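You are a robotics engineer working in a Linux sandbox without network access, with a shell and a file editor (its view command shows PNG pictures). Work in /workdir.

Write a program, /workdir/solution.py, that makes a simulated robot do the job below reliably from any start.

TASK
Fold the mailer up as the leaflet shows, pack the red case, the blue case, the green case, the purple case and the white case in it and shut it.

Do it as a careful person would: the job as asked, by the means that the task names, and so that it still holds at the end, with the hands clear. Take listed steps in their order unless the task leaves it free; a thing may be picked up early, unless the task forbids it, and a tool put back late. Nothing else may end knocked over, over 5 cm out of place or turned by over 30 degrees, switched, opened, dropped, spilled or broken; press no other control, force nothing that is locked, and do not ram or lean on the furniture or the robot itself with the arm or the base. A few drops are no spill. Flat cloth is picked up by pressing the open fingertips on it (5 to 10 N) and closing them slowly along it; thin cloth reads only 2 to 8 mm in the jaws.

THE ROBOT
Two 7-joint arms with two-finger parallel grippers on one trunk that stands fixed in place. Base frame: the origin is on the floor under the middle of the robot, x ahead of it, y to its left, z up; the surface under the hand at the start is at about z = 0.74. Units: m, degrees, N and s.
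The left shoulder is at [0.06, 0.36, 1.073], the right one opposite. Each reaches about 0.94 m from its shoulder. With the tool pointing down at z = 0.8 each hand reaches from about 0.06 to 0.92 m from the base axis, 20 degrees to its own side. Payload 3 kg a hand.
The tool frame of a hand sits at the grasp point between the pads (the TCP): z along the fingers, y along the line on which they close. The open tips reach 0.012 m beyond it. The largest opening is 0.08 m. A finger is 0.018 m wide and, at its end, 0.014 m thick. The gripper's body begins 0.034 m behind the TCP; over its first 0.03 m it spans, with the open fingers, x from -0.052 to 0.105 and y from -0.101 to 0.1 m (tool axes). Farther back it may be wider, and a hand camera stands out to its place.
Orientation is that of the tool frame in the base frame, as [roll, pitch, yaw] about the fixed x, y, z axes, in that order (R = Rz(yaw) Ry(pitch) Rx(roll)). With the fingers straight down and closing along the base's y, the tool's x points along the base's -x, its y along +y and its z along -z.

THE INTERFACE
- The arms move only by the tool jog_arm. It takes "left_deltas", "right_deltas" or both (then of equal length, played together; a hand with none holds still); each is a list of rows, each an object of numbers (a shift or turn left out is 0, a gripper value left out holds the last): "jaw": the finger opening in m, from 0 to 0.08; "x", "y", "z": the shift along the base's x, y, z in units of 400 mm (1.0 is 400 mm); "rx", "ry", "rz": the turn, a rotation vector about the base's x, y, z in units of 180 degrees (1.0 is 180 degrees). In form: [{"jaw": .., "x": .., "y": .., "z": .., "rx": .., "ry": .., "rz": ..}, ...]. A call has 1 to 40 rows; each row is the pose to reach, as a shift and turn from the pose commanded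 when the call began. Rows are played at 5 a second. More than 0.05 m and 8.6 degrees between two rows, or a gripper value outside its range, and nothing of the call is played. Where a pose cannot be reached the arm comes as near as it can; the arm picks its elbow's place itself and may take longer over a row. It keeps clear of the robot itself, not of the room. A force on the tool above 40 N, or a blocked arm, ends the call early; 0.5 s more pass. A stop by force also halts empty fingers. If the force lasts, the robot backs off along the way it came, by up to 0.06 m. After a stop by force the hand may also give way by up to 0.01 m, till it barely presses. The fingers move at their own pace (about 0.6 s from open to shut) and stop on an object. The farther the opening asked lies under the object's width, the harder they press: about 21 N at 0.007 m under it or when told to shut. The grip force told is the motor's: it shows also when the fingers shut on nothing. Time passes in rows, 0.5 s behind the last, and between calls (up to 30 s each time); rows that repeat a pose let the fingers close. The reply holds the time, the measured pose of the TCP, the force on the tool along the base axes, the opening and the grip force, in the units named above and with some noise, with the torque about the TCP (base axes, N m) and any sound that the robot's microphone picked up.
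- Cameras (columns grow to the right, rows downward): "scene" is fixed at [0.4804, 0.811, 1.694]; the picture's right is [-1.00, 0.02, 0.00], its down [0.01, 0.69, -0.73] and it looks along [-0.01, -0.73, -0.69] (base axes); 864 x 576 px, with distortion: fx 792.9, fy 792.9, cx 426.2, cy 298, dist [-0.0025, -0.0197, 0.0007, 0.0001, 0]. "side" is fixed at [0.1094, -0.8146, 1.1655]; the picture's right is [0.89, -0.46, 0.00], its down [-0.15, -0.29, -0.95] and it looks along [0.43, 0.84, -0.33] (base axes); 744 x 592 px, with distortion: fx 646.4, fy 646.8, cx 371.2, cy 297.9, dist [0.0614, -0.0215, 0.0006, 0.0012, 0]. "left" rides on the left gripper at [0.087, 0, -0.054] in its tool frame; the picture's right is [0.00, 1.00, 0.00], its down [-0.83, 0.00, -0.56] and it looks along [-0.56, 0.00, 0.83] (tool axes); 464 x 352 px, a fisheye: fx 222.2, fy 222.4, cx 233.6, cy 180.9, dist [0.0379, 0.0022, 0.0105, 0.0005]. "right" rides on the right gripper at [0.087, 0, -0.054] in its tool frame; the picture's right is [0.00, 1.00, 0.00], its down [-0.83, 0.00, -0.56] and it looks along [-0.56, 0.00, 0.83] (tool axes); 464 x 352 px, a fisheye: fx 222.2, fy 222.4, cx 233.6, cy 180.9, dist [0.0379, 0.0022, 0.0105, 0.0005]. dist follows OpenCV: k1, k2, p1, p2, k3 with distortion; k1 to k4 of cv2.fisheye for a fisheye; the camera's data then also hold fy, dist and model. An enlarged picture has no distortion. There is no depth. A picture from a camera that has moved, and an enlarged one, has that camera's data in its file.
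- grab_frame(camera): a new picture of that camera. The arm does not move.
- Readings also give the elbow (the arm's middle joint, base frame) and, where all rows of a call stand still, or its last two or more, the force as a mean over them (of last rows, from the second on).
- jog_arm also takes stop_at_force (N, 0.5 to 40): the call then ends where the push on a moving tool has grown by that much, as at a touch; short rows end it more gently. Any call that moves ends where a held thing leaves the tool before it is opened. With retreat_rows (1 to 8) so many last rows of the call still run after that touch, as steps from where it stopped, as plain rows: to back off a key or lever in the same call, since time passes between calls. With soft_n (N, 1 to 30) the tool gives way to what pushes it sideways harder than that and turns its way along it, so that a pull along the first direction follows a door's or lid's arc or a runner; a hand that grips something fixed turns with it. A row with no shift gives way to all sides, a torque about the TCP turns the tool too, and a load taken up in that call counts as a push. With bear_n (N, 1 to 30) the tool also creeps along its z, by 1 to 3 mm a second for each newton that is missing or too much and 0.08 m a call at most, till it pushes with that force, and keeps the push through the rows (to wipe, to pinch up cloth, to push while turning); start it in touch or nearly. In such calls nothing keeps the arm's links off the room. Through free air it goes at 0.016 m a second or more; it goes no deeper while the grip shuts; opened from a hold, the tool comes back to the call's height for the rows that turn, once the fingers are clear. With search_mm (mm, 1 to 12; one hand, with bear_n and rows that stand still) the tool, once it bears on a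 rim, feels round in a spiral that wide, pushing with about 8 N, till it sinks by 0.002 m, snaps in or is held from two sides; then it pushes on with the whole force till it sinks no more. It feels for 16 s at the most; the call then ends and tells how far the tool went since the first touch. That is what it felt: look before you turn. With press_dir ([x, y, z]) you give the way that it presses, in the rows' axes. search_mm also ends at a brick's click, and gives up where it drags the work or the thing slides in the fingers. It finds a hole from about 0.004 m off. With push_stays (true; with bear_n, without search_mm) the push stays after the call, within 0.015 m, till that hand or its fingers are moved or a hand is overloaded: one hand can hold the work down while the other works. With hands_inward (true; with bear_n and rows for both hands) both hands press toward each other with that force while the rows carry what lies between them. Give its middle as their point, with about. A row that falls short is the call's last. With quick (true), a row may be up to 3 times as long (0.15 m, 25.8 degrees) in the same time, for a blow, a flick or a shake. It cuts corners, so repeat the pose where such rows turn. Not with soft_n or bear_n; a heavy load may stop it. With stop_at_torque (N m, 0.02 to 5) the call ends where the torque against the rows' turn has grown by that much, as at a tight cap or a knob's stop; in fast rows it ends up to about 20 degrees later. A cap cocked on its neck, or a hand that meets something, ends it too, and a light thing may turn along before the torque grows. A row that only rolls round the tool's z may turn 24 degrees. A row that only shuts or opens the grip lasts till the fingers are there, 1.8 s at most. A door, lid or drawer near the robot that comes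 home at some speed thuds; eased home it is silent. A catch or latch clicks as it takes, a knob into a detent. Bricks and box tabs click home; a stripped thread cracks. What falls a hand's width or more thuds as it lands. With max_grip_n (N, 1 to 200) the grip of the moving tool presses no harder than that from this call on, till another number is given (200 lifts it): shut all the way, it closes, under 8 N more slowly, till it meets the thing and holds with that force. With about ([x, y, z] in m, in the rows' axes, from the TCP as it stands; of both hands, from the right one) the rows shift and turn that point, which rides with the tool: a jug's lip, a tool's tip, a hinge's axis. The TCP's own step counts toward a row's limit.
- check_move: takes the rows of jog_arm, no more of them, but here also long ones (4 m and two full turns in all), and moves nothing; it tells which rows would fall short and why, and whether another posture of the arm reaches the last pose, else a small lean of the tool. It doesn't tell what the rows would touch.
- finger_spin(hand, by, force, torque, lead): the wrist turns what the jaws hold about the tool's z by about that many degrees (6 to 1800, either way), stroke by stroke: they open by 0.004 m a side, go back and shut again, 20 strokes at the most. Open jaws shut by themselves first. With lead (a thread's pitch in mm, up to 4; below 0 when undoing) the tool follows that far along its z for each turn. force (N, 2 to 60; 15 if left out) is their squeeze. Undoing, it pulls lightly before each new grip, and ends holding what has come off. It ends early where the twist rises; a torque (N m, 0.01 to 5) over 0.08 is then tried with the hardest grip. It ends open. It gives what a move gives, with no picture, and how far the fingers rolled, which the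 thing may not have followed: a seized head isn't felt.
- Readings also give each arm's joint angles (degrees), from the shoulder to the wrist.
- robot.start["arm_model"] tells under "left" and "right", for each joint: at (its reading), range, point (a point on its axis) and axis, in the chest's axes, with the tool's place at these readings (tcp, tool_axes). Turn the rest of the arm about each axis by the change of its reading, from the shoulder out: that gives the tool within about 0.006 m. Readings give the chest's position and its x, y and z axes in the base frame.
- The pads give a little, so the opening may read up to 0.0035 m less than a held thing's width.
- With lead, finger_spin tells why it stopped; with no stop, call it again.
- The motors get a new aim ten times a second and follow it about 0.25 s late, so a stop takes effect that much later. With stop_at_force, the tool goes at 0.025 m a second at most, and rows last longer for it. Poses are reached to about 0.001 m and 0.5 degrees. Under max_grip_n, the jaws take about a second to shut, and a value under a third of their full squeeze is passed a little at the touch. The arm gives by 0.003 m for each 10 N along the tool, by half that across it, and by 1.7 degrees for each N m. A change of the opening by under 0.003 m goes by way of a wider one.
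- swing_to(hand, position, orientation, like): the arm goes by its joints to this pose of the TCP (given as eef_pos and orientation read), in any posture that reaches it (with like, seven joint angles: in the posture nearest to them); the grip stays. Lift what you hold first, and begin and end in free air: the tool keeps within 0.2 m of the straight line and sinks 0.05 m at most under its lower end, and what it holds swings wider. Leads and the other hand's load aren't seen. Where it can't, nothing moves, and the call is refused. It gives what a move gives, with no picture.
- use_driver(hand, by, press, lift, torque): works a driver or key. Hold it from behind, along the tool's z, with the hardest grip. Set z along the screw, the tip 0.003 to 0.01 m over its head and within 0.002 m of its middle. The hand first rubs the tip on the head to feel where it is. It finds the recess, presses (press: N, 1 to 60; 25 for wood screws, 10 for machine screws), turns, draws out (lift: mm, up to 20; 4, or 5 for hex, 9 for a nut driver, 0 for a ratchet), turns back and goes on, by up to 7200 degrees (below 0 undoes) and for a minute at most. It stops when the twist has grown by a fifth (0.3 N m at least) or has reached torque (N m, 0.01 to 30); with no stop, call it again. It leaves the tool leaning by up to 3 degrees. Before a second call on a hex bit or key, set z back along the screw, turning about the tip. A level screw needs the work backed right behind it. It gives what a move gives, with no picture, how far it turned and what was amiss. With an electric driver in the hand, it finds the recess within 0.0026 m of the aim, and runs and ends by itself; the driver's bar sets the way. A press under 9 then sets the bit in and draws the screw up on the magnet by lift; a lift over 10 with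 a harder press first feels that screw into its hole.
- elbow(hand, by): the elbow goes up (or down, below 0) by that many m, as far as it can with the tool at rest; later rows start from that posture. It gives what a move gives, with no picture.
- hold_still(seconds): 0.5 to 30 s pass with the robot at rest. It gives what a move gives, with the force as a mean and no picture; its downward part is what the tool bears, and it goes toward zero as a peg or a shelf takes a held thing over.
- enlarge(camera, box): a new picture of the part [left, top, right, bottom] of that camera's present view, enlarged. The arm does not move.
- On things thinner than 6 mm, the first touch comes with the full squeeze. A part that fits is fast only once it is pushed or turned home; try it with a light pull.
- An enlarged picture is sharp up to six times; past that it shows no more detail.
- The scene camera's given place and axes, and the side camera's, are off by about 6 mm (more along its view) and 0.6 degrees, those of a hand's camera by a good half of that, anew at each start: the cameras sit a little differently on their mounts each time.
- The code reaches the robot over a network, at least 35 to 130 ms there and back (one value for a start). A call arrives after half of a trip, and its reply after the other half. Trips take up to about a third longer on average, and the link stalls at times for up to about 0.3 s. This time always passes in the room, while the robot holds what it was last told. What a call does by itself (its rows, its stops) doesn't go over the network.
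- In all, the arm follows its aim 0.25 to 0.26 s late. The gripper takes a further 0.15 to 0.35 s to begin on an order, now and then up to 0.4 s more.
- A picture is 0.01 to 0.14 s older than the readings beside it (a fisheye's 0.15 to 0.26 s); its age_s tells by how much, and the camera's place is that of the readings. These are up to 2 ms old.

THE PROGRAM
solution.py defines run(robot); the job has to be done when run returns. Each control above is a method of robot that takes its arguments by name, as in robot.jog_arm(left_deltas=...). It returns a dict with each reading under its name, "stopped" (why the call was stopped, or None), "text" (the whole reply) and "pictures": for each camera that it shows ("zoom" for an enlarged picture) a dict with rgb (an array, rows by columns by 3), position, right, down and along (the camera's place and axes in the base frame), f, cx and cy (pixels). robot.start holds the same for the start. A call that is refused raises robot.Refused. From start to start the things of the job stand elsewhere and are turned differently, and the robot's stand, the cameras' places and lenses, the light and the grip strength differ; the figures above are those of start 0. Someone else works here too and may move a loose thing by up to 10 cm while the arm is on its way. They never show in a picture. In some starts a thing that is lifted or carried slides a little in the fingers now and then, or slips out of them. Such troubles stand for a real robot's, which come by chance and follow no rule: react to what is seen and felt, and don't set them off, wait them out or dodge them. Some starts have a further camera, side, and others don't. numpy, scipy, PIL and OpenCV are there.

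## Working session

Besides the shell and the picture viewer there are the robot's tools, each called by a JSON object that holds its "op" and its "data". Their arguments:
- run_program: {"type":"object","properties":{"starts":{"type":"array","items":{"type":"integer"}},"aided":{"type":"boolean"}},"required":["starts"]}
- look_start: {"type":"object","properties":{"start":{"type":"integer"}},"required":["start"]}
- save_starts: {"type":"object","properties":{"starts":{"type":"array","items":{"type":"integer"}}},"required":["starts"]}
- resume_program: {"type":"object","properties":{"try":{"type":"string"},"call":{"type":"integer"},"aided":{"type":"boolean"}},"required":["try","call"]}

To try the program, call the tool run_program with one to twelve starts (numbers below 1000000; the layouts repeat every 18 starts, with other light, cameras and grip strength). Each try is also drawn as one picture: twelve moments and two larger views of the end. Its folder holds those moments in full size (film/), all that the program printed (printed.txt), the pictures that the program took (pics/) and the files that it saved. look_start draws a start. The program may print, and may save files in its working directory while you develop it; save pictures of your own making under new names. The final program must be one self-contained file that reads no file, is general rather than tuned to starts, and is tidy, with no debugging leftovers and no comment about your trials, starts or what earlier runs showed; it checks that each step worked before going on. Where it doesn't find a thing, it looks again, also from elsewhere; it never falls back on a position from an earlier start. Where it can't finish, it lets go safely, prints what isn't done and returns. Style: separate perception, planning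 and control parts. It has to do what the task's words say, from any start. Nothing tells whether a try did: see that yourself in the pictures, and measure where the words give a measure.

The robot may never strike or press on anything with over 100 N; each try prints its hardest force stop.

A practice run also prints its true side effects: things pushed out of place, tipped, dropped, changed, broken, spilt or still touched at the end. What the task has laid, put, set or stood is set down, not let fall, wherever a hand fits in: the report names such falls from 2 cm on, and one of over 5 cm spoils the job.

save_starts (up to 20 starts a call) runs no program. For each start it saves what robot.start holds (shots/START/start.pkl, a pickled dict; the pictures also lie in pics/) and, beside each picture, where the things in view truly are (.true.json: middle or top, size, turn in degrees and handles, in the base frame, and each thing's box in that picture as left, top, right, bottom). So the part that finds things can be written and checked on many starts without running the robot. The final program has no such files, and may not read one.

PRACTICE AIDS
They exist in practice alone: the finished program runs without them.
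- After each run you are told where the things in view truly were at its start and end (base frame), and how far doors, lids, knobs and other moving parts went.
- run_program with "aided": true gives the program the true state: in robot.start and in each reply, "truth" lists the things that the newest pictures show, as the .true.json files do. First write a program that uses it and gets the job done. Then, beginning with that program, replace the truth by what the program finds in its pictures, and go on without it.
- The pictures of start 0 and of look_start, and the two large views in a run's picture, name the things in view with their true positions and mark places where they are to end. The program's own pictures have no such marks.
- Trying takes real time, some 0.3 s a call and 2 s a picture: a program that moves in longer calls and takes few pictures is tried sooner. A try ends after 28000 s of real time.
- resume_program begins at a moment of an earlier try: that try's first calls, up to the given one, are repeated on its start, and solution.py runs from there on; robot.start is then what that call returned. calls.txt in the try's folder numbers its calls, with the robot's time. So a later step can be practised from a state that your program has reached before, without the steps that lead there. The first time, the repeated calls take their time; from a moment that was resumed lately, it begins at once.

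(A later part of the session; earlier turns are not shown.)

```bash
cd /workdir && cat src/a_geom.py src/b_see.py
```

```text
"""Folds a card mailer, packs five cases in it and shuts it.

Units are mm, degrees and N. The table frame is the robot's base frame lifted to the table top. The mailer frame has its
origin under the middle of the mailer's floor, x along its length and y toward its lid.
"""
import itertools
import re
from contextlib import suppress
from dataclasses import dataclass, field, replace
from functools import partial

import cv2
import numpy as np
from scipy import ndimage
from scipy.spatial.transform import Rotation

# ======================================================================================================================
# Geometry
# ======================================================================================================================

TABLE_Z = 740.0
UP = np.array([0.0, 0.0, 1.0])
AXES = {'x': (1, 0, 0), 'y': (0, 1, 0), 'z': (0, 0, 1)}


def vec(*values):
    return np.array(values, float)


def rot(axis, angle):
    """Rotation matrix about a named or given unit axis."""
    x, y, z = AXES[axis] if isinstance(axis, str) else axis
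    cross = np.array([[0, -z, y], [z, 0, -x], [-y, x, 0]], float)
    angle = np.radians(angle)
    return np.eye(3) + np.sin(angle) * cross + (1 - np.cos(angle)) * cross @ cross


def heading(angle):
    """Unit vector in a plane."""
    return vec(np.cos(np.radians(angle)), np.sin(np.radians(angle)))


def bearing(v):
    return np.degrees(np.arctan2(v[1], v[0]))


def wrap(angle, period=360.0):
    return (angle + period / 2) % period - period / 2


def rectangle(x0, x1, y0, y1):
    return np.array([(x0, y0), (x1, y0), (x1, y1), (x0, y1)], float)


def mirrored(half):
    """A polygon that is symmetric in x, from one of its halves."""
    return np.array(half + [(-x, y) for x, y in half[::-1]], float)


def placed(points, pose):
    """Points of a plane moved to the pose (x, y, yaw)."""
    return np.asarray(points, float) @ rot('z', pose[2])[:2, :2].T + pose[:2]


def at_height(points, z):
    points = np.asarray(points, float)
    return np.concatenate([points, np.full(points.shape[:-1] + (1,), float(z))], -1)


# ======================================================================================================================
# What is known of the things
# ======================================================================================================================

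CARD = 2.8              # thickness of the card
CASE_WIDTH, CASE_HEIGHT = 37.0, 26.0
CASES = ('red', 'blue', 'green', 'purple', 'white')
WORKSPACE = vec(620, 0), vec(300, 420)      # middle and half size of the part of the table that the hands reach


@dataclass
class Panel:
    """A stiff piece of the blank, drawn flat. It folds up about its hinge; `out` points from the hinge into the panel."""
    parent: str
    hinge: tuple
    out: tuple
    outline: np.ndarray

    def rim(self, spacing=5.0):
        """Points along the outline, and the outline's direction at each."""
        points, directions = [], []
        for a, b in zip(self.outline, np.roll(self.outline, -1, 0)):
            length = np.linalg.norm(b - a)
            count = max(1, round(length / spacing))
            points += [a + (b - a) * (k + 0.5) / count for k in range(count)]
            directions += [(b - a) / length] * count
        return np.array(points), np.array(directions)


def blank_panels():
    panels = {
        'floor': Panel('', (0, 0), (0, 1), rectangle(-96.5, 96.5, -56.5, 56.5)),
        'front wall': Panel('floor', (0, -56.5), (0, -1), rectangle(-98.5, 98.5, -93.3, -56.5)),
        'wall top': Panel('front wall', (0, -93.3), (0, -1), rectangle(-94.5, 94.5, -100.5, -93.3)),
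        'inner wall': Panel('wall top', (0, -100.5), (0, -1),
                            mirrored([(94.5, -100.5), (92, -135.5), (70, -135.5), (70, -138.5), (36, -138.5), (36, -135.5)])),
        'back wall': Panel('floor', (0, 56.5), (0, 1), rectangle(-96.5, 96.5, 56.5, 94)),
        'lid': Panel('back wall', (0, 94), (0, 1), rectangle(-93.5, 93.5, 94, 197.3)),
        'flap': Panel('lid', (0, 197.3), (0, 1), mirrored([(88, 197.3), (76.5, 225.3)])),
    }
    front_ear = [(100, -53.5), (132.4, -53.5), (132.4, -81), (122.5, -100.7), (100, -100.7)]
    back_ear = [(100, 53.5), (132, 53.5), (132, 78), (122.5, 97.4), (100, 97.4)]
    wing = [(93.5, 100), (102.5, 104), (109, 111), (116, 121), (122, 132), (122, 179), (93.5, 190)]
    for s in (1, -1):
        flip = vec(s, 1)
        side = f'side{s:+}'
        panels[side] = Panel('floor', (96.5 * s, 0), (s, 0), rectangle(96.5, 134, -53.5, 53.5) * flip)
        panels[f'front ear{s:+}'] = Panel(side, (0, -53.5), (0, -1), front_ear * flip)
        panels[f'back ear{s:+}'] = Panel(side, (0, 53.5), (0, 1), back_ear * flip)
        panels[f'wing{s:+}'] = Panel('lid', (91.8 * s, 0), (s, 0), wing * flip)
    return panels


PANELS = blank_panels()


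@dataclass
class Mailer:
    """Where the mailer lies (x, y, yaw) and how far its panels are folded."""
    pose: np.ndarray
    folds: dict = field(default_factory=dict)

    def moved(self, pose=None, folds=None):
        return Mailer(self.pose if pose is None else np.array(pose, float), {**self.folds, **(folds or {})})

    def local(self, place):
        """A place on the table in the mailer frame."""
        return (place[:2] - self.pose[:2]) @ rot('z', self.pose[2])[:2, :2]

    def holds(self, place):
        return (abs(self.local(place)) < (96.5, 56.5)).all()

    def frames(self):
        """For each panel, the turn and shift that take its flat drawing into the table frame."""
        frames = {'': (rot('z', self.pose[2]), vec(self.pose[0], self.pose[1], 0))}
        for name, panel in PANELS.items():
            turn, shift = frames[panel.parent]
            if self.folds.get(name):
                fold = rot((panel.out[1], -panel.out[0], 0), self.folds[name])
                pivot = vec(*panel.hinge, CARD / 2)
                turn, shift = turn @ fold, shift + turn @ (pivot - fold @ pivot)
            frames[name] = turn, shift
        return frames

    def faces(self):
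        """For each panel, the corners of its lower and upper face in the table frame."""
        frames = self.frames()
        return {name: [at_height(panel.outline, z) @ frames[name][0].T + frames[name][1] for z in (0, CARD)]
                for name, panel in PANELS.items()}


# ======================================================================================================================
# Perception
# ======================================================================================================================

def sample(image, pixels, border=0.0):
    """Values of an image at the given (column, row) places."""
    pixels = np.asarray(pixels, np.float32)
    grid = pixels.reshape(-1, pixels.shape[-2], 2)
    values = cv2.remap(image, grid, None, cv2.INTER_LINEAR, borderMode=cv2.BORDER_CONSTANT, borderValue=(border,) * 3)
    return values.reshape(pixels.shape[:-1] + image.shape[2:])


class View:
    """One picture of a hand camera, with the camera's place in the table frame."""

    def __init__(self, hand, picture, opening, mount, grey=None):
        self.hand, self.picture, self.mount = hand, picture, mount
        self.place = np.array(picture['position']) * 1000 - TABLE_Z * UP
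        self.axes = np.array([picture[key] for key in ('right', 'down', 'along')]).T
        self.rgb = picture['rgb'].astype(np.float32)
        self.clear = self._clear_of_hand(opening)
        self.balance(self._commonest_grey() if grey is None else grey)

    def balance(self, grey):
        """Takes the camera's colour cast out; `grey` is the table's colour."""
        self.grey = grey
        self.colour = self.rgb / grey.astype(np.float32)
        red, green, blue = np.moveaxis(self.colour, -1, 0)
        self.light = (red + green + blue) / 3
        self.brown = (red - blue) / (self.light + 20)
        self.shade = np.log(cv2.GaussianBlur(self.light, (0, 0), 0.7) + 10)
        self.card = (self.brown > 0.2) & (green > blue) & (green > 0.6 * red) & (red > green)

    def _commonest_grey(self):
        rgb = cv2.blur(self.rgb, (3, 3))[self.clear]
        tint = np.log(rgb[:, [0, 2]] + 1) - np.log(rgb[:, [1]] + 1)
        pale = (rgb.min(1) > 60) & (rgb.max(1) < 250) & (abs(tint[:, 0] - tint[:, 1]) < 0.25) & (abs(tint).max(1) < 0.2)
        red, blue = np.exp(np.median(tint[pale], 0)) if pale.any() else (1, 1)
        return vec(red, 1, blue)

    def _pixels(self, local):
        """Fisheye projection of points in the camera's axes."""
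        picture = self.picture
        radius = np.hypot(local[..., 0], local[..., 1]) + 1e-9
        angle = np.arctan2(radius, local[..., 2])
        scale = angle * np.polyval([*picture['dist'][::-1], 1], np.minimum(angle, 1.5) ** 2) / radius
        return local[..., :2] * scale[..., None] * (picture['f'], picture['fy']) + (picture['cx'], picture['cy'])

    def project(self, points, mount=None):
        """Pixels of points in the table frame. The mount is the camera's shift and turn from its given place."""
        mount = self.mount if mount is None else mount
        turn = Rotation.from_rotvec(mount[3:], degrees=True).as_matrix()
        return self._pixels(((points - self.place) @ self.axes - mount[:3]) @ turn)

    def _clear_of_hand(self, opening):
        """Pixels that show the room rather than the lens's rim, the fingers or the gripper's body."""
        rows, columns = np.indices(self.rgb.shape[:2])
        right, down = (columns - self.picture['cx']) / self.picture['f'], (rows - self.picture['cy']) / self.picture['f']
        clear = ((np.hypot(right, down) < 1.02) & (down < 0.66 - 0.24 * right ** 2)).astype(np.uint8)
        to_camera = np.array([(0, 1, 0), (-0.827, 0, -0.563), (-0.563, 0, 0.827)]).T
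        share = np.linspace(0, 1, 12)[:, None, None, None]
        for s in (1, -1):
            for section in [(-2, 14), (17, 14), (-2, -10), (19, -10)], [(-2, -8), (20, -4), (0, -36), (42, -36)]:
                corners = np.array([(x, s * (opening / 2 + y), z) for x in (-12, 12) for y, z in section])
                points = (corners[:, None] * share + corners[None] * (1 - share)).reshape(-1, 3)
                pixels = self._pixels((points - (87, 0, -54)) @ to_camera)
                cv2.fillConvexPoly(clear, cv2.convexHull(pixels.astype(np.int32)), 0)
        return ndimage.binary_erosion(clear, iterations=3)

    def shows(self, pixels):
        return sample(self.clear.astype(np.float32), pixels) > 0.99

    def silhouette(self, mailer, zoom=2):
        """Mask of the mailer as this camera would see it, `zoom` times finer than the picture."""
        mask = np.zeros(np.multiply(self.clear.shape, zoom), np.uint8)
        share = np.linspace(0, 1, 8, endpoint=False)[None, :, None]
        for lower, upper in mailer.faces().values():
            rings = [(face[:, None] * (1 - share) + np.roll(face, -1, 0)[:, None] * share).reshape(-1, 3) for face in (lower, upper)]
            lower, upper = np.round(((self.project(np.array(rings)) + 0.5) * zoom - 0.5) * 8).astype(np.int32)
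            strips = np.stack([lower, np.roll(lower, -1, 0), np.roll(upper, -1, 0), upper], 1)
            for polygons in [lower], [upper], strips[::2], strips[1::2]:
                cv2.fillPoly(mask, list(polygons), 1, shift=3)
        return mask


class Grid:
    """A top view of a part of the table: rows go along x, columns along y."""

    def __init__(self, low, high, cell):
        self.low, self.cell = np.array(low, float), cell
        self.shape = tuple(np.ceil((np.array(high) - self.low) / cell).astype(int))
        self.points = np.moveaxis(np.mgrid[:self.shape[0], :self.shape[1]], 0, -1) * cell + self.low

    def mask(self, polygons):
        mask = np.zeros(self.shape, np.uint8)
        for polygon in polygons:
            cv2.fillPoly(mask, [np.round((polygon[:, :2] - self.low)[:, ::-1] / self.cell * 8).astype(np.int32)], 1, shift=3)
        return mask.astype(bool)

    def value(self, image, points):
        return ndimage.map_coordinates(image, np.moveaxis((points - self.low) / self.cell, -1, 0), order=1, mode='nearest')


def search_mailer(views, guess, turns):
    """Rough search of the whole table for the card's shape, trying the guess turned by each of `turns`."""
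    grid = Grid((150, -600), (1100, 600), 4.0)
    seen = []
    for view in views:
        pixels = view.project(at_height(grid.points, CARD))
        seen.append((view, pixels, (sample(view.card.astype(np.float32), pixels) - 0.5) * view.shows(pixels)))
    best = -np.inf, guess
    for turn in turns:
        trial = guess.moved(guess.pose + (0, 0, turn))
        score = 0
        for view, pixels, evidence in seen:
            if trial.folds:
                shape = sample(view.silhouette(trial, 1), pixels).astype(np.float32)
            else:
                shape = grid.mask([faces[0] for faces in trial.faces().values()]).astype(np.float32)
            template = 2 * shape - cv2.dilate(shape, np.ones((13, 13)))
            score = score + np.fft.irfft2(np.fft.rfft2(evidence) * np.conj(np.fft.rfft2(template)), grid.shape)
        peak = np.unravel_index(np.argmax(score), grid.shape)
        if score[peak] > best[0]:
            shift = wrap(np.array(peak), np.array(grid.shape)) * grid.cell
            best = score[peak], trial.moved(trial.pose + (*shift, 0))
    return best[1]


class Rims:
    """Points along the edges of both faces of all panels."""

    def __init__(self):
        self.parts = {}
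        for name, panel in PANELS.items():
            points, directions = panel.rim()
            self.parts[name] = np.concatenate([[at_height(points + step * directions, z) for step in (0, 1)] for z in (0, CARD)], 1)
        self.owner = np.concatenate([[name] * part.shape[1] for name, part in self.parts.items()])

    def of(self, mailer):
        """The points in the table frame, and as many again 1 mm farther along their edges."""
        frames = mailer.frames()
        return np.concatenate([part @ frames[name][0].T + frames[name][1] for name, part in self.parts.items()], 1)


RIMS = Rims()


def match_edges(view, mailer, reach):
    """Pairs the points on the mailer's expected outline with the card's edge in the picture, up to `reach` pixels off.

    Returns the points' numbers, the outline's normals, the edge's pixels, and how many points should have shown."""
    pixels, ahead = view.project(RIMS.of(mailer))
    along = (ahead - pixels) / (np.linalg.norm(ahead - pixels, axis=1, keepdims=True) + 1e-9)
    normals = along[:, ::-1] * (1, -1)
    mask = view.silhouette(mailer)

    def covered(offsets):
        return sample(mask, (pixels[:, None] + normals[:, None] * np.array(offsets)[:, None] + 0.5) * 2 - 0.5) > 0

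    normals[covered([1.0])[:, 0]] *= -1
    inner, outer = covered([-0.8, -2.5]), covered([0.9, 2, 3.5, 5])
    offsets = np.arange(-reach - 2, reach + 2.1, 0.5)
    lines = pixels[:, None] + normals[:, None] * offsets[:, None]
< truncated lines 324-379 >
...           weights = 0.3 / (1 + ((errors + slopes @ step) / width) ** 2) ** 2
            normal = slopes.T * weights @ slopes + np.diag(leeway ** -2.0)
            step = -np.linalg.solve(normal, slopes.T * weights @ errors + (x - prior) / leeway ** 2)
        x = x + step
    expected = sum(match[3] for match in matches)
    errors = misfit(x, matches)
    return Fit(*unpack(x), (abs(errors) < 1.5).sum() / max(expected, 30), np.sqrt(np.diag(np.linalg.inv(normal))[:3]))


def likeness(view, mailer):
    """How well the mailer's outline covers the card in a picture, and its raised rims lie on edges."""
    points = RIMS.of(mailer)
    pixels, ahead = view.project(points[:, points[0, :, 2] > 8]) if points[0, :, 2].max() > 8 else view.project(points[:, :1])
    normals = (ahead - pixels)[:, ::-1] * (1, -1) / (np.linalg.norm(ahead - pixels, axis=1, keepdims=True) + 1e-9)
    across = sample(view.shade, pixels[:, None] + normals[:, None] * np.arange(-2, 3)[:, None])
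    contrast = np.minimum(abs(across[:, 2:] - across[:, :-2]).max(1), 0.3)
    return ((view.card - 0.5) * view.clear * view.silhouette(mailer, 1)).sum() + 8 * (contrast - 0.13) @ view.shows(pixels)


OPEN_LIDS = [{'back wall': 50, 'lid': 38}, {'back wall': 26, 'lid': 2}]      # where a lid that is let go springs back to


def best_fold(views, mailer, name):
    """The mailer with a fold, and those that go with it, as the pictures show them best; in doubt it stays as it is."""
    if name == 'front wall':
        trials = [{name: wall, 'wall top': top, 'inner wall': inner} for wall in range(0, 91, 10)
                  for top, inner in ((0, 0), (25, 0), (50, 0), (70, 0), (55, 45), (82, 97))]
    elif name == 'lid':
        trials = [{'back wall': wall, name: lid} for wall in range(10, 91, 10) for lid in range(0, 91, 10)]
    elif name in ('wall top', 'inner wall') or name == 'back wall' and mailer.folds.get('lid'):
        trials = []
    else:
        trials = [{name: angle} for angle in range(-44 if 'ear' in name else 0, 121, 4)]

    def score(folds):
        change = sum(abs(angle - mailer.folds.get(name, 0)) for name, angle in folds.items())
        return sum(likeness(view, mailer.moved(folds=folds)) for view in views) - 0.5 * change

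    return mailer.moved(folds=max([{}, *trials], key=score))


def refit_mailer(views, guess, unsure, turn):
    """Fits a mailer that may have been shifted and turned by up to `turn`, and whose `unsure` folds may be at any angle."""
    loose = {**{name: 3 for name, angle in guess.folds.items() if angle}, **dict.fromkeys(unsure, 8)}
    shapes = [guess] + [guess.moved(folds=folds) for folds in OPEN_LIDS if 'lid' in unsure]
    fits = []
    for search, shape in itertools.product((False, True), shapes):
        fit = fit_mailer(views, search_mailer(views, shape, range(-turn, turn + 1, 6)) if search else shape, loose)
        if unsure:
            mailer = shape.moved(fit.mailer.pose)
            for name in unsure:
                mailer = best_fold(views, mailer, name)
            fit = fit_mailer(views, mailer, loose, reaches=(6, 4, 3))
        fits.append(fit)
        if fit.matched > 0.8:
            break
    return max(fits, key=lambda fit: fit.matched)


@dataclass
class Case:
    name: str
    pose: np.ndarray        # x, y and the yaw of one of its sides
    merit: float = 0.0      # of the sighting
    height: float = CASE_HEIGHT / 2         # of its middle
    tumbled: bool = False   # it may lie any way up
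    tilt: float = 0.0       # about the level axis across the yaw

    def lies_flat(self):
        return abs(self.tilt) < 30 and self.height < 24

    def outline(self):
        half = CASE_WIDTH / 2
        return placed(rectangle(-half, half, -half, half), self.pose)


def has_tint(colour, name):
    """Pixels of the named case's hue."""
    red, green, blue = np.moveaxis(colour + 4, -1, 0)
    if name == 'red':
        return (red > 1.7 * green) & (red > 1.5 * blue) & (blue > 0.75 * green)
    if name == 'blue':
        return (blue > 1.4 * green) & (blue > 1.45 * red) & (green > 0.85 * red)
    if name == 'green':
        return (green > 1.4 * red) & (green > 1.15 * blue)
    if name == 'purple':
        return (blue > 1.35 * green) & (red > 1.18 * green) & (blue > red)
    return (np.ptp(colour, axis=-1) < 0.22 * green) & (green > 45)


class TopView:
    """A picture redrawn from above at the height of the cases' tops."""

    def __init__(self, view, grid, top):
        pixels = view.project(at_height(grid.points, top))
        self.grid, self.colour, self.shown = grid, sample(view.colour, pixels), view.shows(pixels)
        rays = at_height(grid.points, top) - view.place
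        self.grain = (rays ** 2).sum(-1) / abs(rays[..., 2]) / view.picture['f']

    def ring_score(self, name):
        """How well each cell matches the gold ring in the middle of the named case's top."""
        red, green, blue = np.moveaxis(self.colour, -1, 0)
        gold = np.ascontiguousarray({'white': red - blue, 'green': red}.get(name, green))
        half, span = round(11 / self.grid.cell), round(28 / self.grid.cell) | 1
        radius = np.hypot(*np.mgrid[-half:half + 1, -half:half + 1]) * self.grid.cell
        blur = 0.5 + 0.8 * min(self.grain[self.shown].mean(), 1.8) if self.shown.any() else 1
        template = np.exp(-0.5 * ((radius - 5.6) / blur) ** 2).astype(np.float32)
        match = np.pad(cv2.matchTemplate(gold, template, cv2.TM_CCOEFF_NORMED), half)
        tinted = cv2.blur((has_tint(self.colour, name) & self.shown).astype(np.float32), (span, span))
        return np.clip(match, 0, 1) * np.clip(2.5 * tinted - 0.4, 0, 1) * self.shown

    def square(self, centre):
        """The yaw of a case's top round a centre, and how clearly its sides show (0 to 1)."""
        yaws = np.arange(-45, 45)
        side = np.stack(np.meshgrid(np.arange(14, 22.1, 0.5), np.arange(-13, 14), indexing='ij'), -1)
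        points = np.array([[placed(side, (*centre, yaw + quarter)) for quarter in (0, 90, 180, 270)] for yaw in yaws])
        profile = sample(np.log(self.colour + 10), (points - self.grid.low)[..., ::-1] / self.grid.cell).mean(3)
        steps = np.linalg.norm(profile[:, :, 3:] - profile[:, :, :-3], axis=-1).max(2)
        strength = ndimage.gaussian_filter1d(np.sqrt(steps).sum(1), 2, mode='wrap')
        return yaws[strength.argmax()], min(1.0, 4 * (1 - strength.min() / (strength.max() + 1e-9)))


def measure_case(view, name, place, top):
    """The case near a place in one picture, and the picture's grain there in mm."""
    above = TopView(view, Grid(place - 36, place + 36, 0.5), top)
    score = above.ring_score(name) * (np.linalg.norm(above.grid.points - place, axis=-1) < 10)
    centre = above.grid.points[np.unravel_index(score.argmax(), score.shape)] if score.any() else place
    yaw, clearness = above.square(centre)
    return Case(name, vec(*centre, yaw), score.max() * clearness, top - CASE_HEIGHT / 2), above.grain.mean()


def least_merit(name, grain):
    """Coarse pictures mislead more easily, and printed paper can pass for the white case."""
    return np.interp(grain, (1, 1.5), (0.68, 0.79)) if name == 'white' else np.interp(grain, (2.5, 3.5), (0.55, 0.68))


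def likely_places(views, names, centre, reach, top=CASE_HEIGHT):
    """For each named case, the three places within reach of a centre that look most like it."""
    grid = Grid(centre - reach - 20, centre + reach + 20, 1.25)
    tops = [TopView(view, grid, top) for view in views]
    places = {}
    for name in names:
        votes = sum(ndimage.maximum_filter(above.ring_score(name), 3) ** 4 for above in tops)
        votes = ndimage.gaussian_filter(votes, 1)
        peaks = (votes == ndimage.maximum_filter(votes, 25)) & (votes > 0.03)
        places[name] = grid.points[peaks][np.argsort(-votes[peaks])[:3]]
    return places


def find_cases(views, names, centre, reach, top=CASE_HEIGHT):
    """Those of the named cases that show within reach of a centre."""
    found = {}
    for name, places in likely_places(views, names, centre, reach, top).items():
        best = 0.0
        for place in places:
            sightings = [(case, grain) for case, grain in (measure_case(view, name, place, top) for view in views)
                         if case.merit > least_merit(name, grain)]
            trust = sum(case.merit ** 2 for case, _ in sightings)
            if trust > best:
                best, found[name] = trust, max(sightings, key=lambda pair: pair[0].merit ** 2 / pair[1])[0]
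    return found


CORNERS = np.array(list(itertools.product((-1, 1), repeat=3)))
EDGES = np.array([pair for pair in itertools.combinations(range(8), 2) if (CORNERS[pair[0]] != CORNERS[pair[1]]).sum() == 1])
HALF_CASE = vec(CASE_WIDTH, CASE_WIDTH, CASE_HEIGHT) / 2


def block_frames(trials):
    """Axes and middles of cases given as rows of x, y, height of the lowest edge, yaw and tilt."""
    axes = Rotation.from_euler('ZY', trials[:, 3:], degrees=True).as_matrix()
    return axes, trials[:, :3] + UP * (abs(axes[:, 2]) @ HALF_CASE)[:, None]


def block_colour(view, name):
    """Pixels of a case's colour, on any of its faces. The white one is a little warmer than the table."""
    colour = cv2.GaussianBlur(view.colour, (0, 0), 0.8)
    warm = (colour[..., 0] > 1.03 * colour[..., 2]) | (view.rgb.max(2) > 250) | (name != 'white')
    return cv2.morphologyEx((has_tint(colour, name) & warm).astype(np.float32), cv2.MORPH_CLOSE, np.ones((5, 5)))


def block_scores(views, colours, trials, blur):
    """For each trial, how clearly its visible edges show in the pictures, with the case's colour inside them."""
    axes, middles = block_frames(trials)
    corners = middles[:, None] + CORNERS * HALF_CASE @ axes.transpose(0, 2, 1)
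    total, weight = 0, 150
    for view, colour in zip(views, colours):
        eye = np.einsum('nij,ni->nj', axes, view.place - middles)
        visible = (CORNERS[EDGES].mean(1) * eye[:, None] > HALF_CASE).any(2)
        pixels = view.project(corners).astype(np.float32)
        start, along = pixels[:, EDGES[:, 0]], pixels[:, EDGES[:, 1]] - pixels[:, EDGES[:, 0]]
        length = np.linalg.norm(along, axis=2)
        across = blur * along[..., ::-1] * np.float32((1, -1)) / (length[..., None] + 1e-6)
        shade = np.log(cv2.GaussianBlur(view.colour, (0, 0), blur) + 10)
        points = start + np.float32((0.2, 0.4, 0.6, 0.8))[:, None, None, None] * along
        contrast = np.linalg.norm((sample(shade, points + across) - sample(shade, points - across)).mean(0), axis=2)
        inside = sample(colour, 0.7 * points + 0.3 * pixels.mean(1, keepdims=True)).mean(0)
        counts = length * visible * view.shows(start + along / 2)
        total = total + (counts * inside * contrast / (contrast + 0.15)).sum(1)
        weight = weight + counts.sum(1)
    return total / weight - 0.002 * np.minimum(trials[:, 2], 20)


def fit_block(views, name, places):
    """A case that lies any way up near one of the places, by its shape and colour alone; None if nothing resembles it."""
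    if not len(places):
        return None
    colours = [block_colour(view, name) for view in views]
    shapes = [(bottom, yaw, tilt) for bottom, tilt in ((1, 0), (1, 90), (33, 0)) for yaw in range(0, 90 + tilt, 15)]
    batches = [np.hstack([places, np.tile(shape, (len(places), 1))]) for shape in shapes]
    trials, scores = np.concatenate(batches), np.concatenate([block_scores(views, colours, batch, 2.5) for batch in batches])
    random = np.random.default_rng(0)
    for spread in np.geomspace(1, 0.1, 12):
        trials = random.choice(trials[np.argsort(-scores)[:int(300 * spread ** 2) + 5]], 3000)
        trials += random.normal(0, spread * vec(5, 5, 12, 10, 25), trials.shape) * (random.random(trials.shape) < 0.6)
        trials[:, 2] = np.clip(trials[:, 2], 0, 42)
        scores = block_scores(views, colours, trials, 0.9 + 1.5 * spread)
    best = trials[[scores.argmax()]]
    x, y, height = block_frames(best)[1][0]
    return Case(name, vec(x, y, best[0, 3]), scores.max(), height, True, wrap(best[0, 4], 180)) if scores.max() > 0.22 else None


@dataclass
class Table:
    grid: Grid
    free: np.ndarray        # cells of bare table, or under the mailer or a case
    edge: np.ndarray        # a point of the near edge, and the bearing from there into the table

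    def depth(self, points):
        """How far points lie behind the near edge."""
        return (points - self.edge[:2]) @ heading(self.edge[2])

    def places_near(self, centre, reach):
        places = self.grid.points[::2, ::2][self.free[::2, ::2]]
        return places[np.linalg.norm(places - centre, axis=1) < reach]


def fit_edge(points):
    """The line that most of the points lie on, as a point and the bearing of its normal; None unless it stands out."""
    def support(points):
        lines = []
        for angle in np.arange(-12, 12.1, 0.25):
            votes = np.convolve(np.histogram(points @ heading(angle), np.arange(1000) - 0.5)[0], np.bartlett(9), 'same')
            lines.append((votes.max(), votes.argmax(), angle))
        return max(lines)

    votes, depth, angle = support(points)
    rival = support(points[abs(points @ heading(angle) - depth) > 12])[0]
    return vec(*heading(angle) * depth, angle) if votes > max(120, 2 * rival) else None


def map_table(views, mailer, cases):
    """Finds the bare table as the smooth grey region round the mailer, and its near edge as the line on which all views agree."""
    grid = Grid((200, -600), (1100, 600), 3.0)
    blank = grid.mask([faces[0] for faces in mailer.faces().values()])
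    away = ndimage.distance_transform_edt(~blank) * grid.cell
    seeds = (away > 9) & (away < 40) & (grid.points[..., 0] > mailer.pose[0])
    free, borders = np.zeros(grid.shape, bool), []
    for view in views:
        shade = np.log(cv2.GaussianBlur(view.colour, (0, 0), 0.8) + 10)
        slope = np.hypot(*np.gradient(shade.mean(2)))
        labels, count = ndimage.label(ndimage.binary_opening((slope < 0.035) & (np.ptp(shade, axis=2) < 0.17) & view.clear))
        pixels = view.project(at_height(grid.points, 0))
        regions = ndimage.map_coordinates(labels, np.moveaxis(pixels[..., ::-1], -1, 0), order=0)
        bare = (np.bincount(regions[seeds], minlength=count + 1) > 40)[regions] & (regions > 0)
        free |= bare
        step = abs(np.gradient(sample(view.shade, pixels), axis=0))
        border = (step > 0.04) & (step == ndimage.maximum_filter1d(step, 7, 0)) & np.roll(bare, -4, 0) & np.roll(view.shows(pixels), 2, 0)
        borders.append(grid.points[border & (away > 12) & (grid.points[..., 0] < mailer.pose[0])])
    edge = fit_edge(np.concatenate(borders))
    if edge is None:
        return None
    table = Table(grid, free, edge)
    loose = blank | grid.mask([case.outline() for case in cases])
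    free |= ndimage.distance_transform_edt(~loose) * grid.cell < 8
    table.free = ndimage.binary_closing(free, iterations=5) & (table.depth(grid.points) > 0)
    return table
```

```bash
cd /workdir && cat src/c_plan.py
```

```text
# ======================================================================================================================
# Planning
# ======================================================================================================================

TIP = 12.2                      # from the TCP to the fingertips
FINGER_WIDTH, FINGER_DEPTH = 18.4, 14.7
SHOULDER = {'left': vec(60, 360), 'right': vec(60, -360)}
AZIMUTH = {'left': 115.0, 'right': 245.0}       # middle of the directions in which a hand can point its camera side
AZIMUTH_RANGE = 130.0
REACH = 792.0                   # from the shoulder, fingers down
ELBOW_UP, ELBOW_OUT = 10.0, 70.0                # angles of the upper arm's joint; an elbow that is out keeps the wrists apart
TRAVEL_HEIGHT = 170.0
GRIP_OFFSET = 9.0               # from the TCP to the middle of a held case
LIFT = 48.5                     # a carried case clears the walls, and has not far to fall if it slips
LEAD_X = 62.0                   # where along the mailer the leading hand works on the front wall and the lid
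SLOTS = np.array([(46, 27), (46, -17), (-46, 27), (-46, -17), (0, 5)], float)


@dataclass
class Pose:
    """Place and axes of a tool, and the opening to go with them (None keeps it)."""
    at: np.ndarray
    axes: np.ndarray
    jaw: float = None

    def shifted(self, x=0.0, y=0.0, z=0.0):
        return replace(self, at=self.at + (x, y, z))

    def at_height(self, z):
        return replace(self, at=vec(*self.at[:2], z))

    def opened(self, jaw):
        return replace(self, jaw=jaw)


class Frame:
    """A frame on the table. A mirrored one lets either hand play the part that is written for the mailer's +x side."""

    def __init__(self, pose=(0, 0, 0), side=1):
        self.origin = vec(pose[0], pose[1], 0)
        self.turn, self.flip = rot('z', pose[2]) @ np.diag([side, 1, 1]), np.diag([1, side, 1])

    def to_table(self, pose):
        return Pose(self.origin + self.turn @ pose.at, self.turn @ pose.axes @ self.flip, pose.jaw)

    def from_table(self, pose):
        return Pose(self.turn.T @ (pose.at - self.origin), self.turn.T @ pose.axes @ self.flip, pose.jaw)


def tool(azimuth, lean=0.0, roll=0.0):
    """Fingers down with the camera toward `azimuth`; the hand leans toward its camera and rolls about that direction."""
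    return rot('z', azimuth) @ np.diag([1.0, -1, -1]) @ rot('y', -lean) @ rot('x', roll)


def fingertip(point, axes, offset, jaw):
    """The pose that puts a spot at the end of the fingers (`offset` along the tool's x and y) on a point."""
    return Pose(vec(*point) - axes @ (*offset, TIP), axes, jaw)


def blade(point, jaw=0.0):
    """Pushing with the narrow face of the shut fingers that looks away from the camera."""
    return fingertip(point, tool(0, -1, 0.6), (-FINGER_WIDTH / 2, 0), jaw)


def far_pad(point, roll, jaw):
    """Working with the pad of the finger on the lid's side; the hand stands beside the mailer."""
    return fingertip(point, tool(0, 0, roll), (0, -jaw / 2), jaw)


def near_pad(point, roll, jaw):
    return fingertip(point, tool(0, 0, roll), (0, jaw / 2), jaw)


def interpolate(hand, start, end, shares):
    """Poses between two others; the hand turns the way round that its wrist allows."""
    azimuths = [AZIMUTH[hand] + wrap(bearing(pose.axes[:, 0]) - AZIMUTH[hand]) for pose in (start, end)]
    first, last = (rot('z', -azimuth) @ pose.axes for azimuth, pose in zip(azimuths, (start, end)))
    tilt = Rotation.from_matrix(first.T @ last).as_rotvec()
    return [Pose(start.at + (end.at - start.at) * share,
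                 rot('z', np.interp(share, (0, 1), azimuths)) @ first @ Rotation.from_rotvec(tilt * share).as_matrix(), end.jaw)
            for share in shares]


def angle_between(first, second):
    return np.degrees(Rotation.from_matrix(first.axes.T @ second.axes).magnitude())


def rows_along(starts, paths, step, turn):
    """Cuts the hands' paths into equally many rows of at most `step` mm and `turn` degrees."""
    rows, last = {hand: [] for hand in paths}, dict(starts)
    for k in range(max(map(len, paths.values()))):
        goals = {hand: path[min(k, len(path) - 1)] for hand, path in paths.items()}
        count = 1
        for hand, goal in goals.items():
            quarters = interpolate(hand, last[hand], goal, np.linspace(0, 1, 5))
            angle = 4 * max(map(angle_between, quarters, quarters[1:]))
            count = max(count, int(np.ceil(max(np.linalg.norm(goal.at - last[hand].at) / step, angle / turn) - 1e-6)))
        for hand, goal in goals.items():
            rows[hand] += interpolate(hand, last[hand], goal, np.arange(1, count + 1) / count)
        last = goals
    return rows


def steps(start, end, step):
    """Evenly spaced values after `start` up to `end`."""
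    return np.linspace(start, end, int(np.ceil(abs(end - start) / step)) + 1)[1:]


# ---- Paths of the fingers on the card, in the mailer frame ----

def folding_tip(angle, length):
    """Distance from the hinge and height of a fingertip that holds a panel at an angle, 9 mm inside its free edge."""
    if angle <= 90:
        out, height = (0, CARD / 2) + length * heading(angle) + CARD / 2 * heading(angle - 90)
        return vec(out, max(height - 9, 1.2))
    return (0, CARD / 2) + (length - 9) * heading(angle) + CARD / 2 * heading(angle - 90)


def ear_push(angle, end):
    """A corner of the shut fingers low against the front (end -1) or back (end 1) ear of a standing side; it rolls, not slides."""
    along, normal = heading(-90 - angle), heading(-angle)
    corner = vec(FINGER_WIDTH / 2 if angle > 90 else -FINGER_WIDTH / 2, FINGER_DEPTH)
    distance = np.interp(angle, (0, 25), (28, 39)) - FINGER_WIDTH * (angle > 90)
    x, y = (96.5, -53.5) + distance * along + CARD / 2 * normal - corner
    return fingertip((x, -end * y, 12), tool(0, 2), (0, 0), 0)


def front_point(wall, top, inner, distance):
    """(y, z) on the outer face of the inner wall, `distance` from its hinge, with the front's three folds at these angles."""
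    point, direction = vec(-56.5, CARD / 2), 180
    for fold, length in (wall, 36.8), (top, 7.2), (inner, distance):
        direction -= fold
        point = point + length * heading(direction)
    return point + CARD / 2 * heading(direction + 90)


def front_push(wall, top, inner, force=0.0):
    """The back of the far finger against the front, near its free edge, pressing along the front wall with that force."""
    upright = wall + top + inner > 90
    point = front_point(wall, top, inner, 26) + (2, 0) if upright else front_point(wall, top, inner, 37) + (1, -11)
    return fingertip((LEAD_X, *point + force * heading(-wall) / (1.3, 2.5)), tool(0, 0, np.interp(wall, (0, 60), (15, 10))), (0, -27), 28)


def front_wall_push(wall, jaw=80.0):
    """The near pad against the front wall; the far finger stays high over an inner wall that is already bent."""
    y, z = (-56.5, CARD / 2) + 36.8 * heading(180 - wall) + CARD / 2 * heading(270 - wall)
    return near_pad((LEAD_X, y + 2, z - 6), 40, jaw)


def astride_front(z, roll):
    """One finger outside the front wall and the other on the inner wall."""
    return near_pad((LEAD_X, np.interp(z, (20, 32), (-57, -59.5)), z), roll, np.interp(z, (14, 28), (30, 34)))


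FLAP_HINGE, FLAP_LENGTH, FLAP_STAND = 197.3, 28.2, 40.0


def flap_pinch(point, squeeze=None, sink=0.0, give=0.0):
    """The near finger stands on the lid while the far pad is at a point (out from the flap's hinge, up)."""
    out, up = point
    raised = 13 if up > CARD else 0
    span = vec(out + FLAP_STAND + raised, up - CARD)
    jaw = np.linalg.norm(span) - raised
    pose = far_pad((40, FLAP_HINGE + out, up - sink), bearing(span), jaw)
    return Pose(pose.at, rot('x', give) @ pose.axes, None if squeeze is None else jaw - squeeze)


def flap_tip(angle):
    """Where the far pad's end has to be to hold the flap at an angle."""
    edge = point = (0, CARD / 2) + FLAP_LENGTH * heading(angle) + CARD / 2 * heading(angle - 90)
    for _ in range(4):
        roll = bearing(point + (FLAP_STAND + 13, -CARD))
        point = edge - 9 * heading(max(angle, roll + 90))
        point[1] = max(point[1], 0.5)
    return point


def lid_point(wall, lid, short=0.0):
    """(y, z) on the lid's outer face, `short` of its nose, with the back wall and the lid folded by these angles."""
    return (56.5, CARD / 2) + 37.5 * heading(wall) + (103.3 - short) * heading(wall + lid) + CARD / 2 * heading(wall + lid - 90)


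def nose_lift(wall):
    """The far pad behind the lid's nose, raising the back wall from the flat."""
    slope = wall + min(13, wall)
    y, z = lid_point(wall, slope - wall) - 2.5 * np.clip((80 - wall) / 50, 0, 1) * heading(slope)
    return far_pad((LEAD_X, y, z - 11), np.interp(wall, (3, 15), (-10, 0)), 80)


LID_LEAN, LID_SHORT = 35.0, 41.0        # how the hand that shuts the lid leans back, and how far from the nose it presses
TUCK_GAPE = 25.0                        # how far open the lid stands while the flap is bent under


def from_behind(point, lean, corner=-1):
    """The front (-1) or back (1) edge of the shut fingertips on a point (y, z) in the middle of the mailer."""
    return fingertip((0, *point), tool(90, lean), (corner * FINGER_WIDTH / 2, 0), 0)


def from_front(point, lean):
    """The inner edges of the open fingertips on a point (y, z), to both sides of the middle of the mailer."""
    return fingertip((0, *point), tool(-90, lean), (-FINGER_WIDTH / 2, 0), 80)


def front_stop(y):
    """Fingers against the front wall, with the gripper's body clear of the flap's arc."""
    return from_front((-57.9 + y, 32), 45)


def lid_swing(wall, lid):
    """The fingers push the lid's nose while the lid leans back, and move down the lid as it comes upright."""
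    slope = wall + lid
    lean = np.interp(slope, (45, 90), (0, LID_LEAN))
    nose = lid_point(wall, lid) - np.interp(slope, (40, 70), (2.5, 0)) * heading(slope)
    return from_behind(nose - np.interp(slope, (70, 95), (11, LID_SHORT)) * heading(max(slope, 90 - lean)), lean)


def lid_press(gape):
    """The fingertips roll on the lid, which stands `gape` degrees open, from their front edge to their back edge."""
    rolled = gape < LID_LEAN
    return from_behind(lid_point(90, 90 - gape, LID_SHORT + FINGER_WIDTH * rolled), LID_LEAN, 1 if rolled else -1)


def flap_push(gape, flap, distance):
    """The fingers hold the flap folded by `flap`, at that distance from its hinge."""
    way = 180 - gape + flap
    hinge = lid_point(90, 90 - gape) + CARD / 2 * (heading(way - 90) - heading(90 - gape))
    return from_front(hinge + distance * heading(way), 25)


# ---- Room on the table ----

SIDES_ROOM, EARS_ROOM = rectangle(-165, 165, -32, 32), rectangle(-142, 142, -114, 114)
STATION_ROOM = mirrored([(118, -140), (118, 95), (160, 112), (160, 198), (90, 262)])
PIVOT = vec(0, 43)              # middle of the flat blank
FINGER_PRINT = np.array([(x, s * y) for x in (-11, 0, 11) for y in (26, 37, 48) for s in (1, -1)])
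HAND_PRINT = np.array([(x, y) for x in (-36, 0, 36) for y in (-101, -50, 50, 101)] + [(x, y) for x in (-52, 70, 105) for y in (-50, 0, 50)])
CAMERA_PRINT = np.array([(x, y) for x in range(-30, 136, 15) for y in range(-45, 46, 15)])      # of a hand that leans to and fro


def clearance(grid, mask):
    """Distance of each cell from the marked ones."""
    return ndimage.distance_transform_edt(~mask) * grid.cell if mask.any() else np.full(grid.shape, 1000.0)


def stretch(hand, points):
    return np.linalg.norm(points - SHOULDER[hand], axis=-1)


def hand_at(pose, side):
    """The hand that is on this side of a mailer."""
    return 'left' if side * heading(pose[2])[1] > 0 else 'right'


def other_hand(hand):
    return 'left' if hand == 'right' else 'right'


def lead_side(pose):
    """The side of the mailer whose hand reaches the flap more easily."""
    return min((1, -1), key=lambda side: stretch(hand_at(pose, side), placed((40 * side, 210), pose)))


def choose_station(table, mailer):
    """A pose at the near edge, with the mailer's front hanging over it and room for the hands on both sides."""
    room = clearance(table.grid, ~table.free & (table.depth(table.grid.points) > 15))
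    outline = np.concatenate([np.linspace(a, b, 6) for a, b in zip(STATION_ROOM[1:-2], STATION_ROOM[2:-1])])

    def cost(pose):
        cramped = np.clip(95 - table.grid.value(room, placed(outline, pose)), 0, None).mean()
        needs = [(side, (65 * side, 155)) for side in (1, -1)] + [(lead_side(pose), (25 * lead_side(pose), 215))]
        farthest = max(stretch(hand_at(pose, side), placed(point, pose)) for side, point in needs)
        return (cramped + max(0, farthest - REACH + 15) + 0.03 * np.linalg.norm(pose[:2] - mailer.pose[:2])
                - 0.1 * table.depth(pose[:2]))

    places = itertools.product((85, 74), np.arange(-250, 251, 5))
    return min((vec(*placed(place, table.edge), table.edge[2] - 90) for place in places), key=cost)


@dataclass
class Slide:
    """How a hand that pinches a side wall moves the mailer."""
    hand: str
    grip: Pose              # in the mailer frame
    poses: list             # of the mailer

    def swept(self, mailer):
        return [faces[0] for pose in self.poses for faces in mailer.moved(pose).faces().values()]


def plan_slide(start, goal):
    """The mailer turns about its middle while that goes straight; the hand is the one whose wrist allows the turn."""
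    options = []
    ends = np.array([placed(PIVOT, start), placed(PIVOT, goal)])
    for turn in wrap(goal[2] - start[2]) + vec(0, 360, -360):
        for hand, side, azimuth in itertools.product(SHOULDER, (1, -1), (90, -90)):
            first = wrap(start[2] + azimuth - AZIMUTH[hand])
            twist = max(abs(first), abs(first + turn))
            farthest = max(stretch(hand, placed((96.5 * side, 0), pose)) for pose in (start, goal))
            cost = abs(turn) + 0.2 * farthest + 0.3 * abs(wrap(goal[2] + azimuth - 180)) + 20 * max(0, twist - AZIMUTH_RANGE)
            options.append((cost, turn, hand, side, azimuth))
    _, turn, hand, side, azimuth = min(options)
    poses = []
    for share in steps(0, 1, 1 / max(abs(turn) / 5, np.linalg.norm(ends[1] - ends[0]) / 12, 1)):
        yaw = start[2] + turn * share
        poses.append(vec(*placed(-PIVOT, (*(ends[0] + (ends[1] - ends[0]) * share), yaw)), yaw))
    return Slide(hand, Pose(vec(98 * side, 0, 28), tool(azimuth)), poses)


class Obstacles:
    """What a hand that grips a case has to keep clear of, and the grips (x, y, azimuth) that have failed."""

    def __init__(self, table, mailer, cases, failures):
        self.grid = grid = table.grid
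        self.failures = failures
        faces = [face for pair in mailer.faces().values() for face in pair]
        self.low = clearance(grid, grid.mask([face for face in faces if face[:, 2].max() > 9] + [case.outline() for case in cases]))
        self.tall = clearance(grid, grid.mask([face for face in faces if face[:, 2].max() > 50]))
        self.unknown = ndimage.gaussian_filter((~table.free & (table.depth(grid.points) > 15)).astype(float), 3)

    def crowding(self, place, azimuth):
        fingers, hand = (placed(points, (*place, azimuth)) for points in (FINGER_PRINT, HAND_PRINT))
        value = self.grid.value
        failed = sum(np.linalg.norm(grip[:2] - place) < 12 and abs(wrap(grip[2] - azimuth, 180)) < 20 for grip in self.failures)
        return (60 * failed + 60 * np.clip(5 - value(self.low, fingers), 0, None).mean() + 150 * value(self.unknown, fingers).mean()
                + 60 * np.clip(10 - value(self.tall, hand), 0, None).mean() + 60 * value(self.unknown, hand).mean())

    def hemming(self, place, azimuth):
        """How much is in the way of a hand that rolls a case over."""
        low = placed(CAMERA_PRINT, (*place, azimuth))
        return self.crowding(place, azimuth) + 3 * ((self.grid.value(self.low, low) < 10) + self.grid.value(self.unknown, low)).sum()


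@dataclass
class Grasp:
    hand: str
    azimuth: float
    lean: float

    def pose(self, place, height, offset=GRIP_OFFSET):
        """Of the hand, with the middle of the case at this place and height."""
        axes = tool(self.azimuth, self.lean)
        return Pose(vec(*place[:2], height) - offset * axes[:, 2], axes)


def choose_grasp(case, obstacles):
    """The least crowded way to grip a case, and its cost. Beyond its reach a hand leans back toward its shoulder."""
    options = []
    place = case.pose[:2]
    for hand, azimuth in itertools.product(SHOULDER, case.pose[2] + vec(0, 90, 180, 270)):
        distance = stretch(hand, place)
        gain = 3 * max(heading(azimuth) @ (SHOULDER[hand] - place) / distance, 0.01)
        lean = max(0, distance - REACH) / gain
        twist = abs(wrap(azimuth - AZIMUTH[hand]))
        cost = (obstacles.crowding(place, azimuth) + 0.1 * distance + 0.08 * abs(wrap(azimuth - 180))
                + 3 * lean + 50 * max(0, lean - 15) + 20 * max(0, twist - AZIMUTH_RANGE))
        options.append((cost, Grasp(hand, azimuth, min(lean, 15))))
    return min(options, key=lambda option: option[0])[::-1]


def choose_parking(table, case, hand, obstacles, reserved):
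    """A place near a case that the work will not need, and the grasp in which to set it down; None if there is none."""
    grid = table.grid
    good = (clearance(grid, ~table.free) > 28) & (reserved > 34) & (obstacles.low > 45) & (stretch(hand, grid.points) < REACH - 25)
    spots = grid.points[::3, ::3][good[::3, ::3]]
    spots = spots[np.argsort(np.linalg.norm(spots - case.pose[:2], axis=1))[:300]]

    def cost(option):
        spot, azimuth = option
        return (obstacles.crowding(spot, azimuth) + 0.1 * np.linalg.norm(spot - case.pose[:2])
                + 0.4 * (max(0, 70 - grid.value(obstacles.low, spot[None])[0]) + max(0, 50 - grid.value(reserved, spot[None])[0])))

    azimuths = table.edge[2] + vec(180, 90 if hand == 'left' else 270)
    return min(itertools.product(spots, azimuths), key=cost, default=None)


def choose_rolling_place(mailer, obstacles):
    """A place beside the mailer with room for a hand that leans to and fro."""
    def cost(spot):
        return obstacles.hemming(placed(spot, mailer.pose), mailer.pose[2] - 90) + 0.05 * abs(abs(spot[0]) - 185) - 0.03 * spot[1]

    return placed(min(itertools.product((*range(150, 231, 10), *range(-230, -149, 10)), range(10, 61, 10)), key=cost), mailer.pose)


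def plan_roll(hand, case, place, azimuth):
    """Poses in which to pick up a case and to set it down on an edge, tipped so far that it settles on its next face."""
    turned = azimuth + wrap(case.pose[2] - azimuth, 90)
    return Grasp(hand, turned, -28).pose(case.pose, case.height, 17), Grasp(hand, azimuth, 33).pose(place, 21.5, 17)


def lies_packed(mailer, case):
    return (case.merit > 0 and case.lies_flat() and min(abs(mailer.local(case.pose) - slot).max() for slot in SLOTS) < 7
            and abs(wrap(case.pose[2] - mailer.pose[2], 90)) < 12)


def choose_slot(taken, near):
    """The nearest free slot, corners first, edged away from the places that are taken. All are in the mailer frame."""
    def gap(place):
        return min([44, *(abs(place - other).max() for other in taken)])

    slot = min((slot for slot in SLOTS if gap(slot) > 25), key=lambda slot: (not slot[0], np.linalg.norm(slot - near)))
    return slot + max(itertools.product(range(-4, 5), repeat=2), key=lambda shift: gap(slot + shift) - 0.3 * np.hypot(*shift))


def way_round_lid(mailer, place, hand):
    """Points on the way from a place to the open mailer that keep a low hand clear of the raised lid."""
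    x, y = mailer.local(place)
    lane = np.copysign(165, x)
    sideways = abs(x) < 165 and y > 60
    if sideways and y > 240 and stretch(hand, placed((lane, y), mailer.pose)) > REACH - 10:
        lane = min(lane, -lane, key=lambda lane: stretch(hand, placed((lane, y), mailer.pose)))
    points = [(lane, y)] * int(sideways) + [(lane, 20)] * int(y > 30 and not mailer.holds(place))
    return [placed(point, mailer.pose) for point in points]
```

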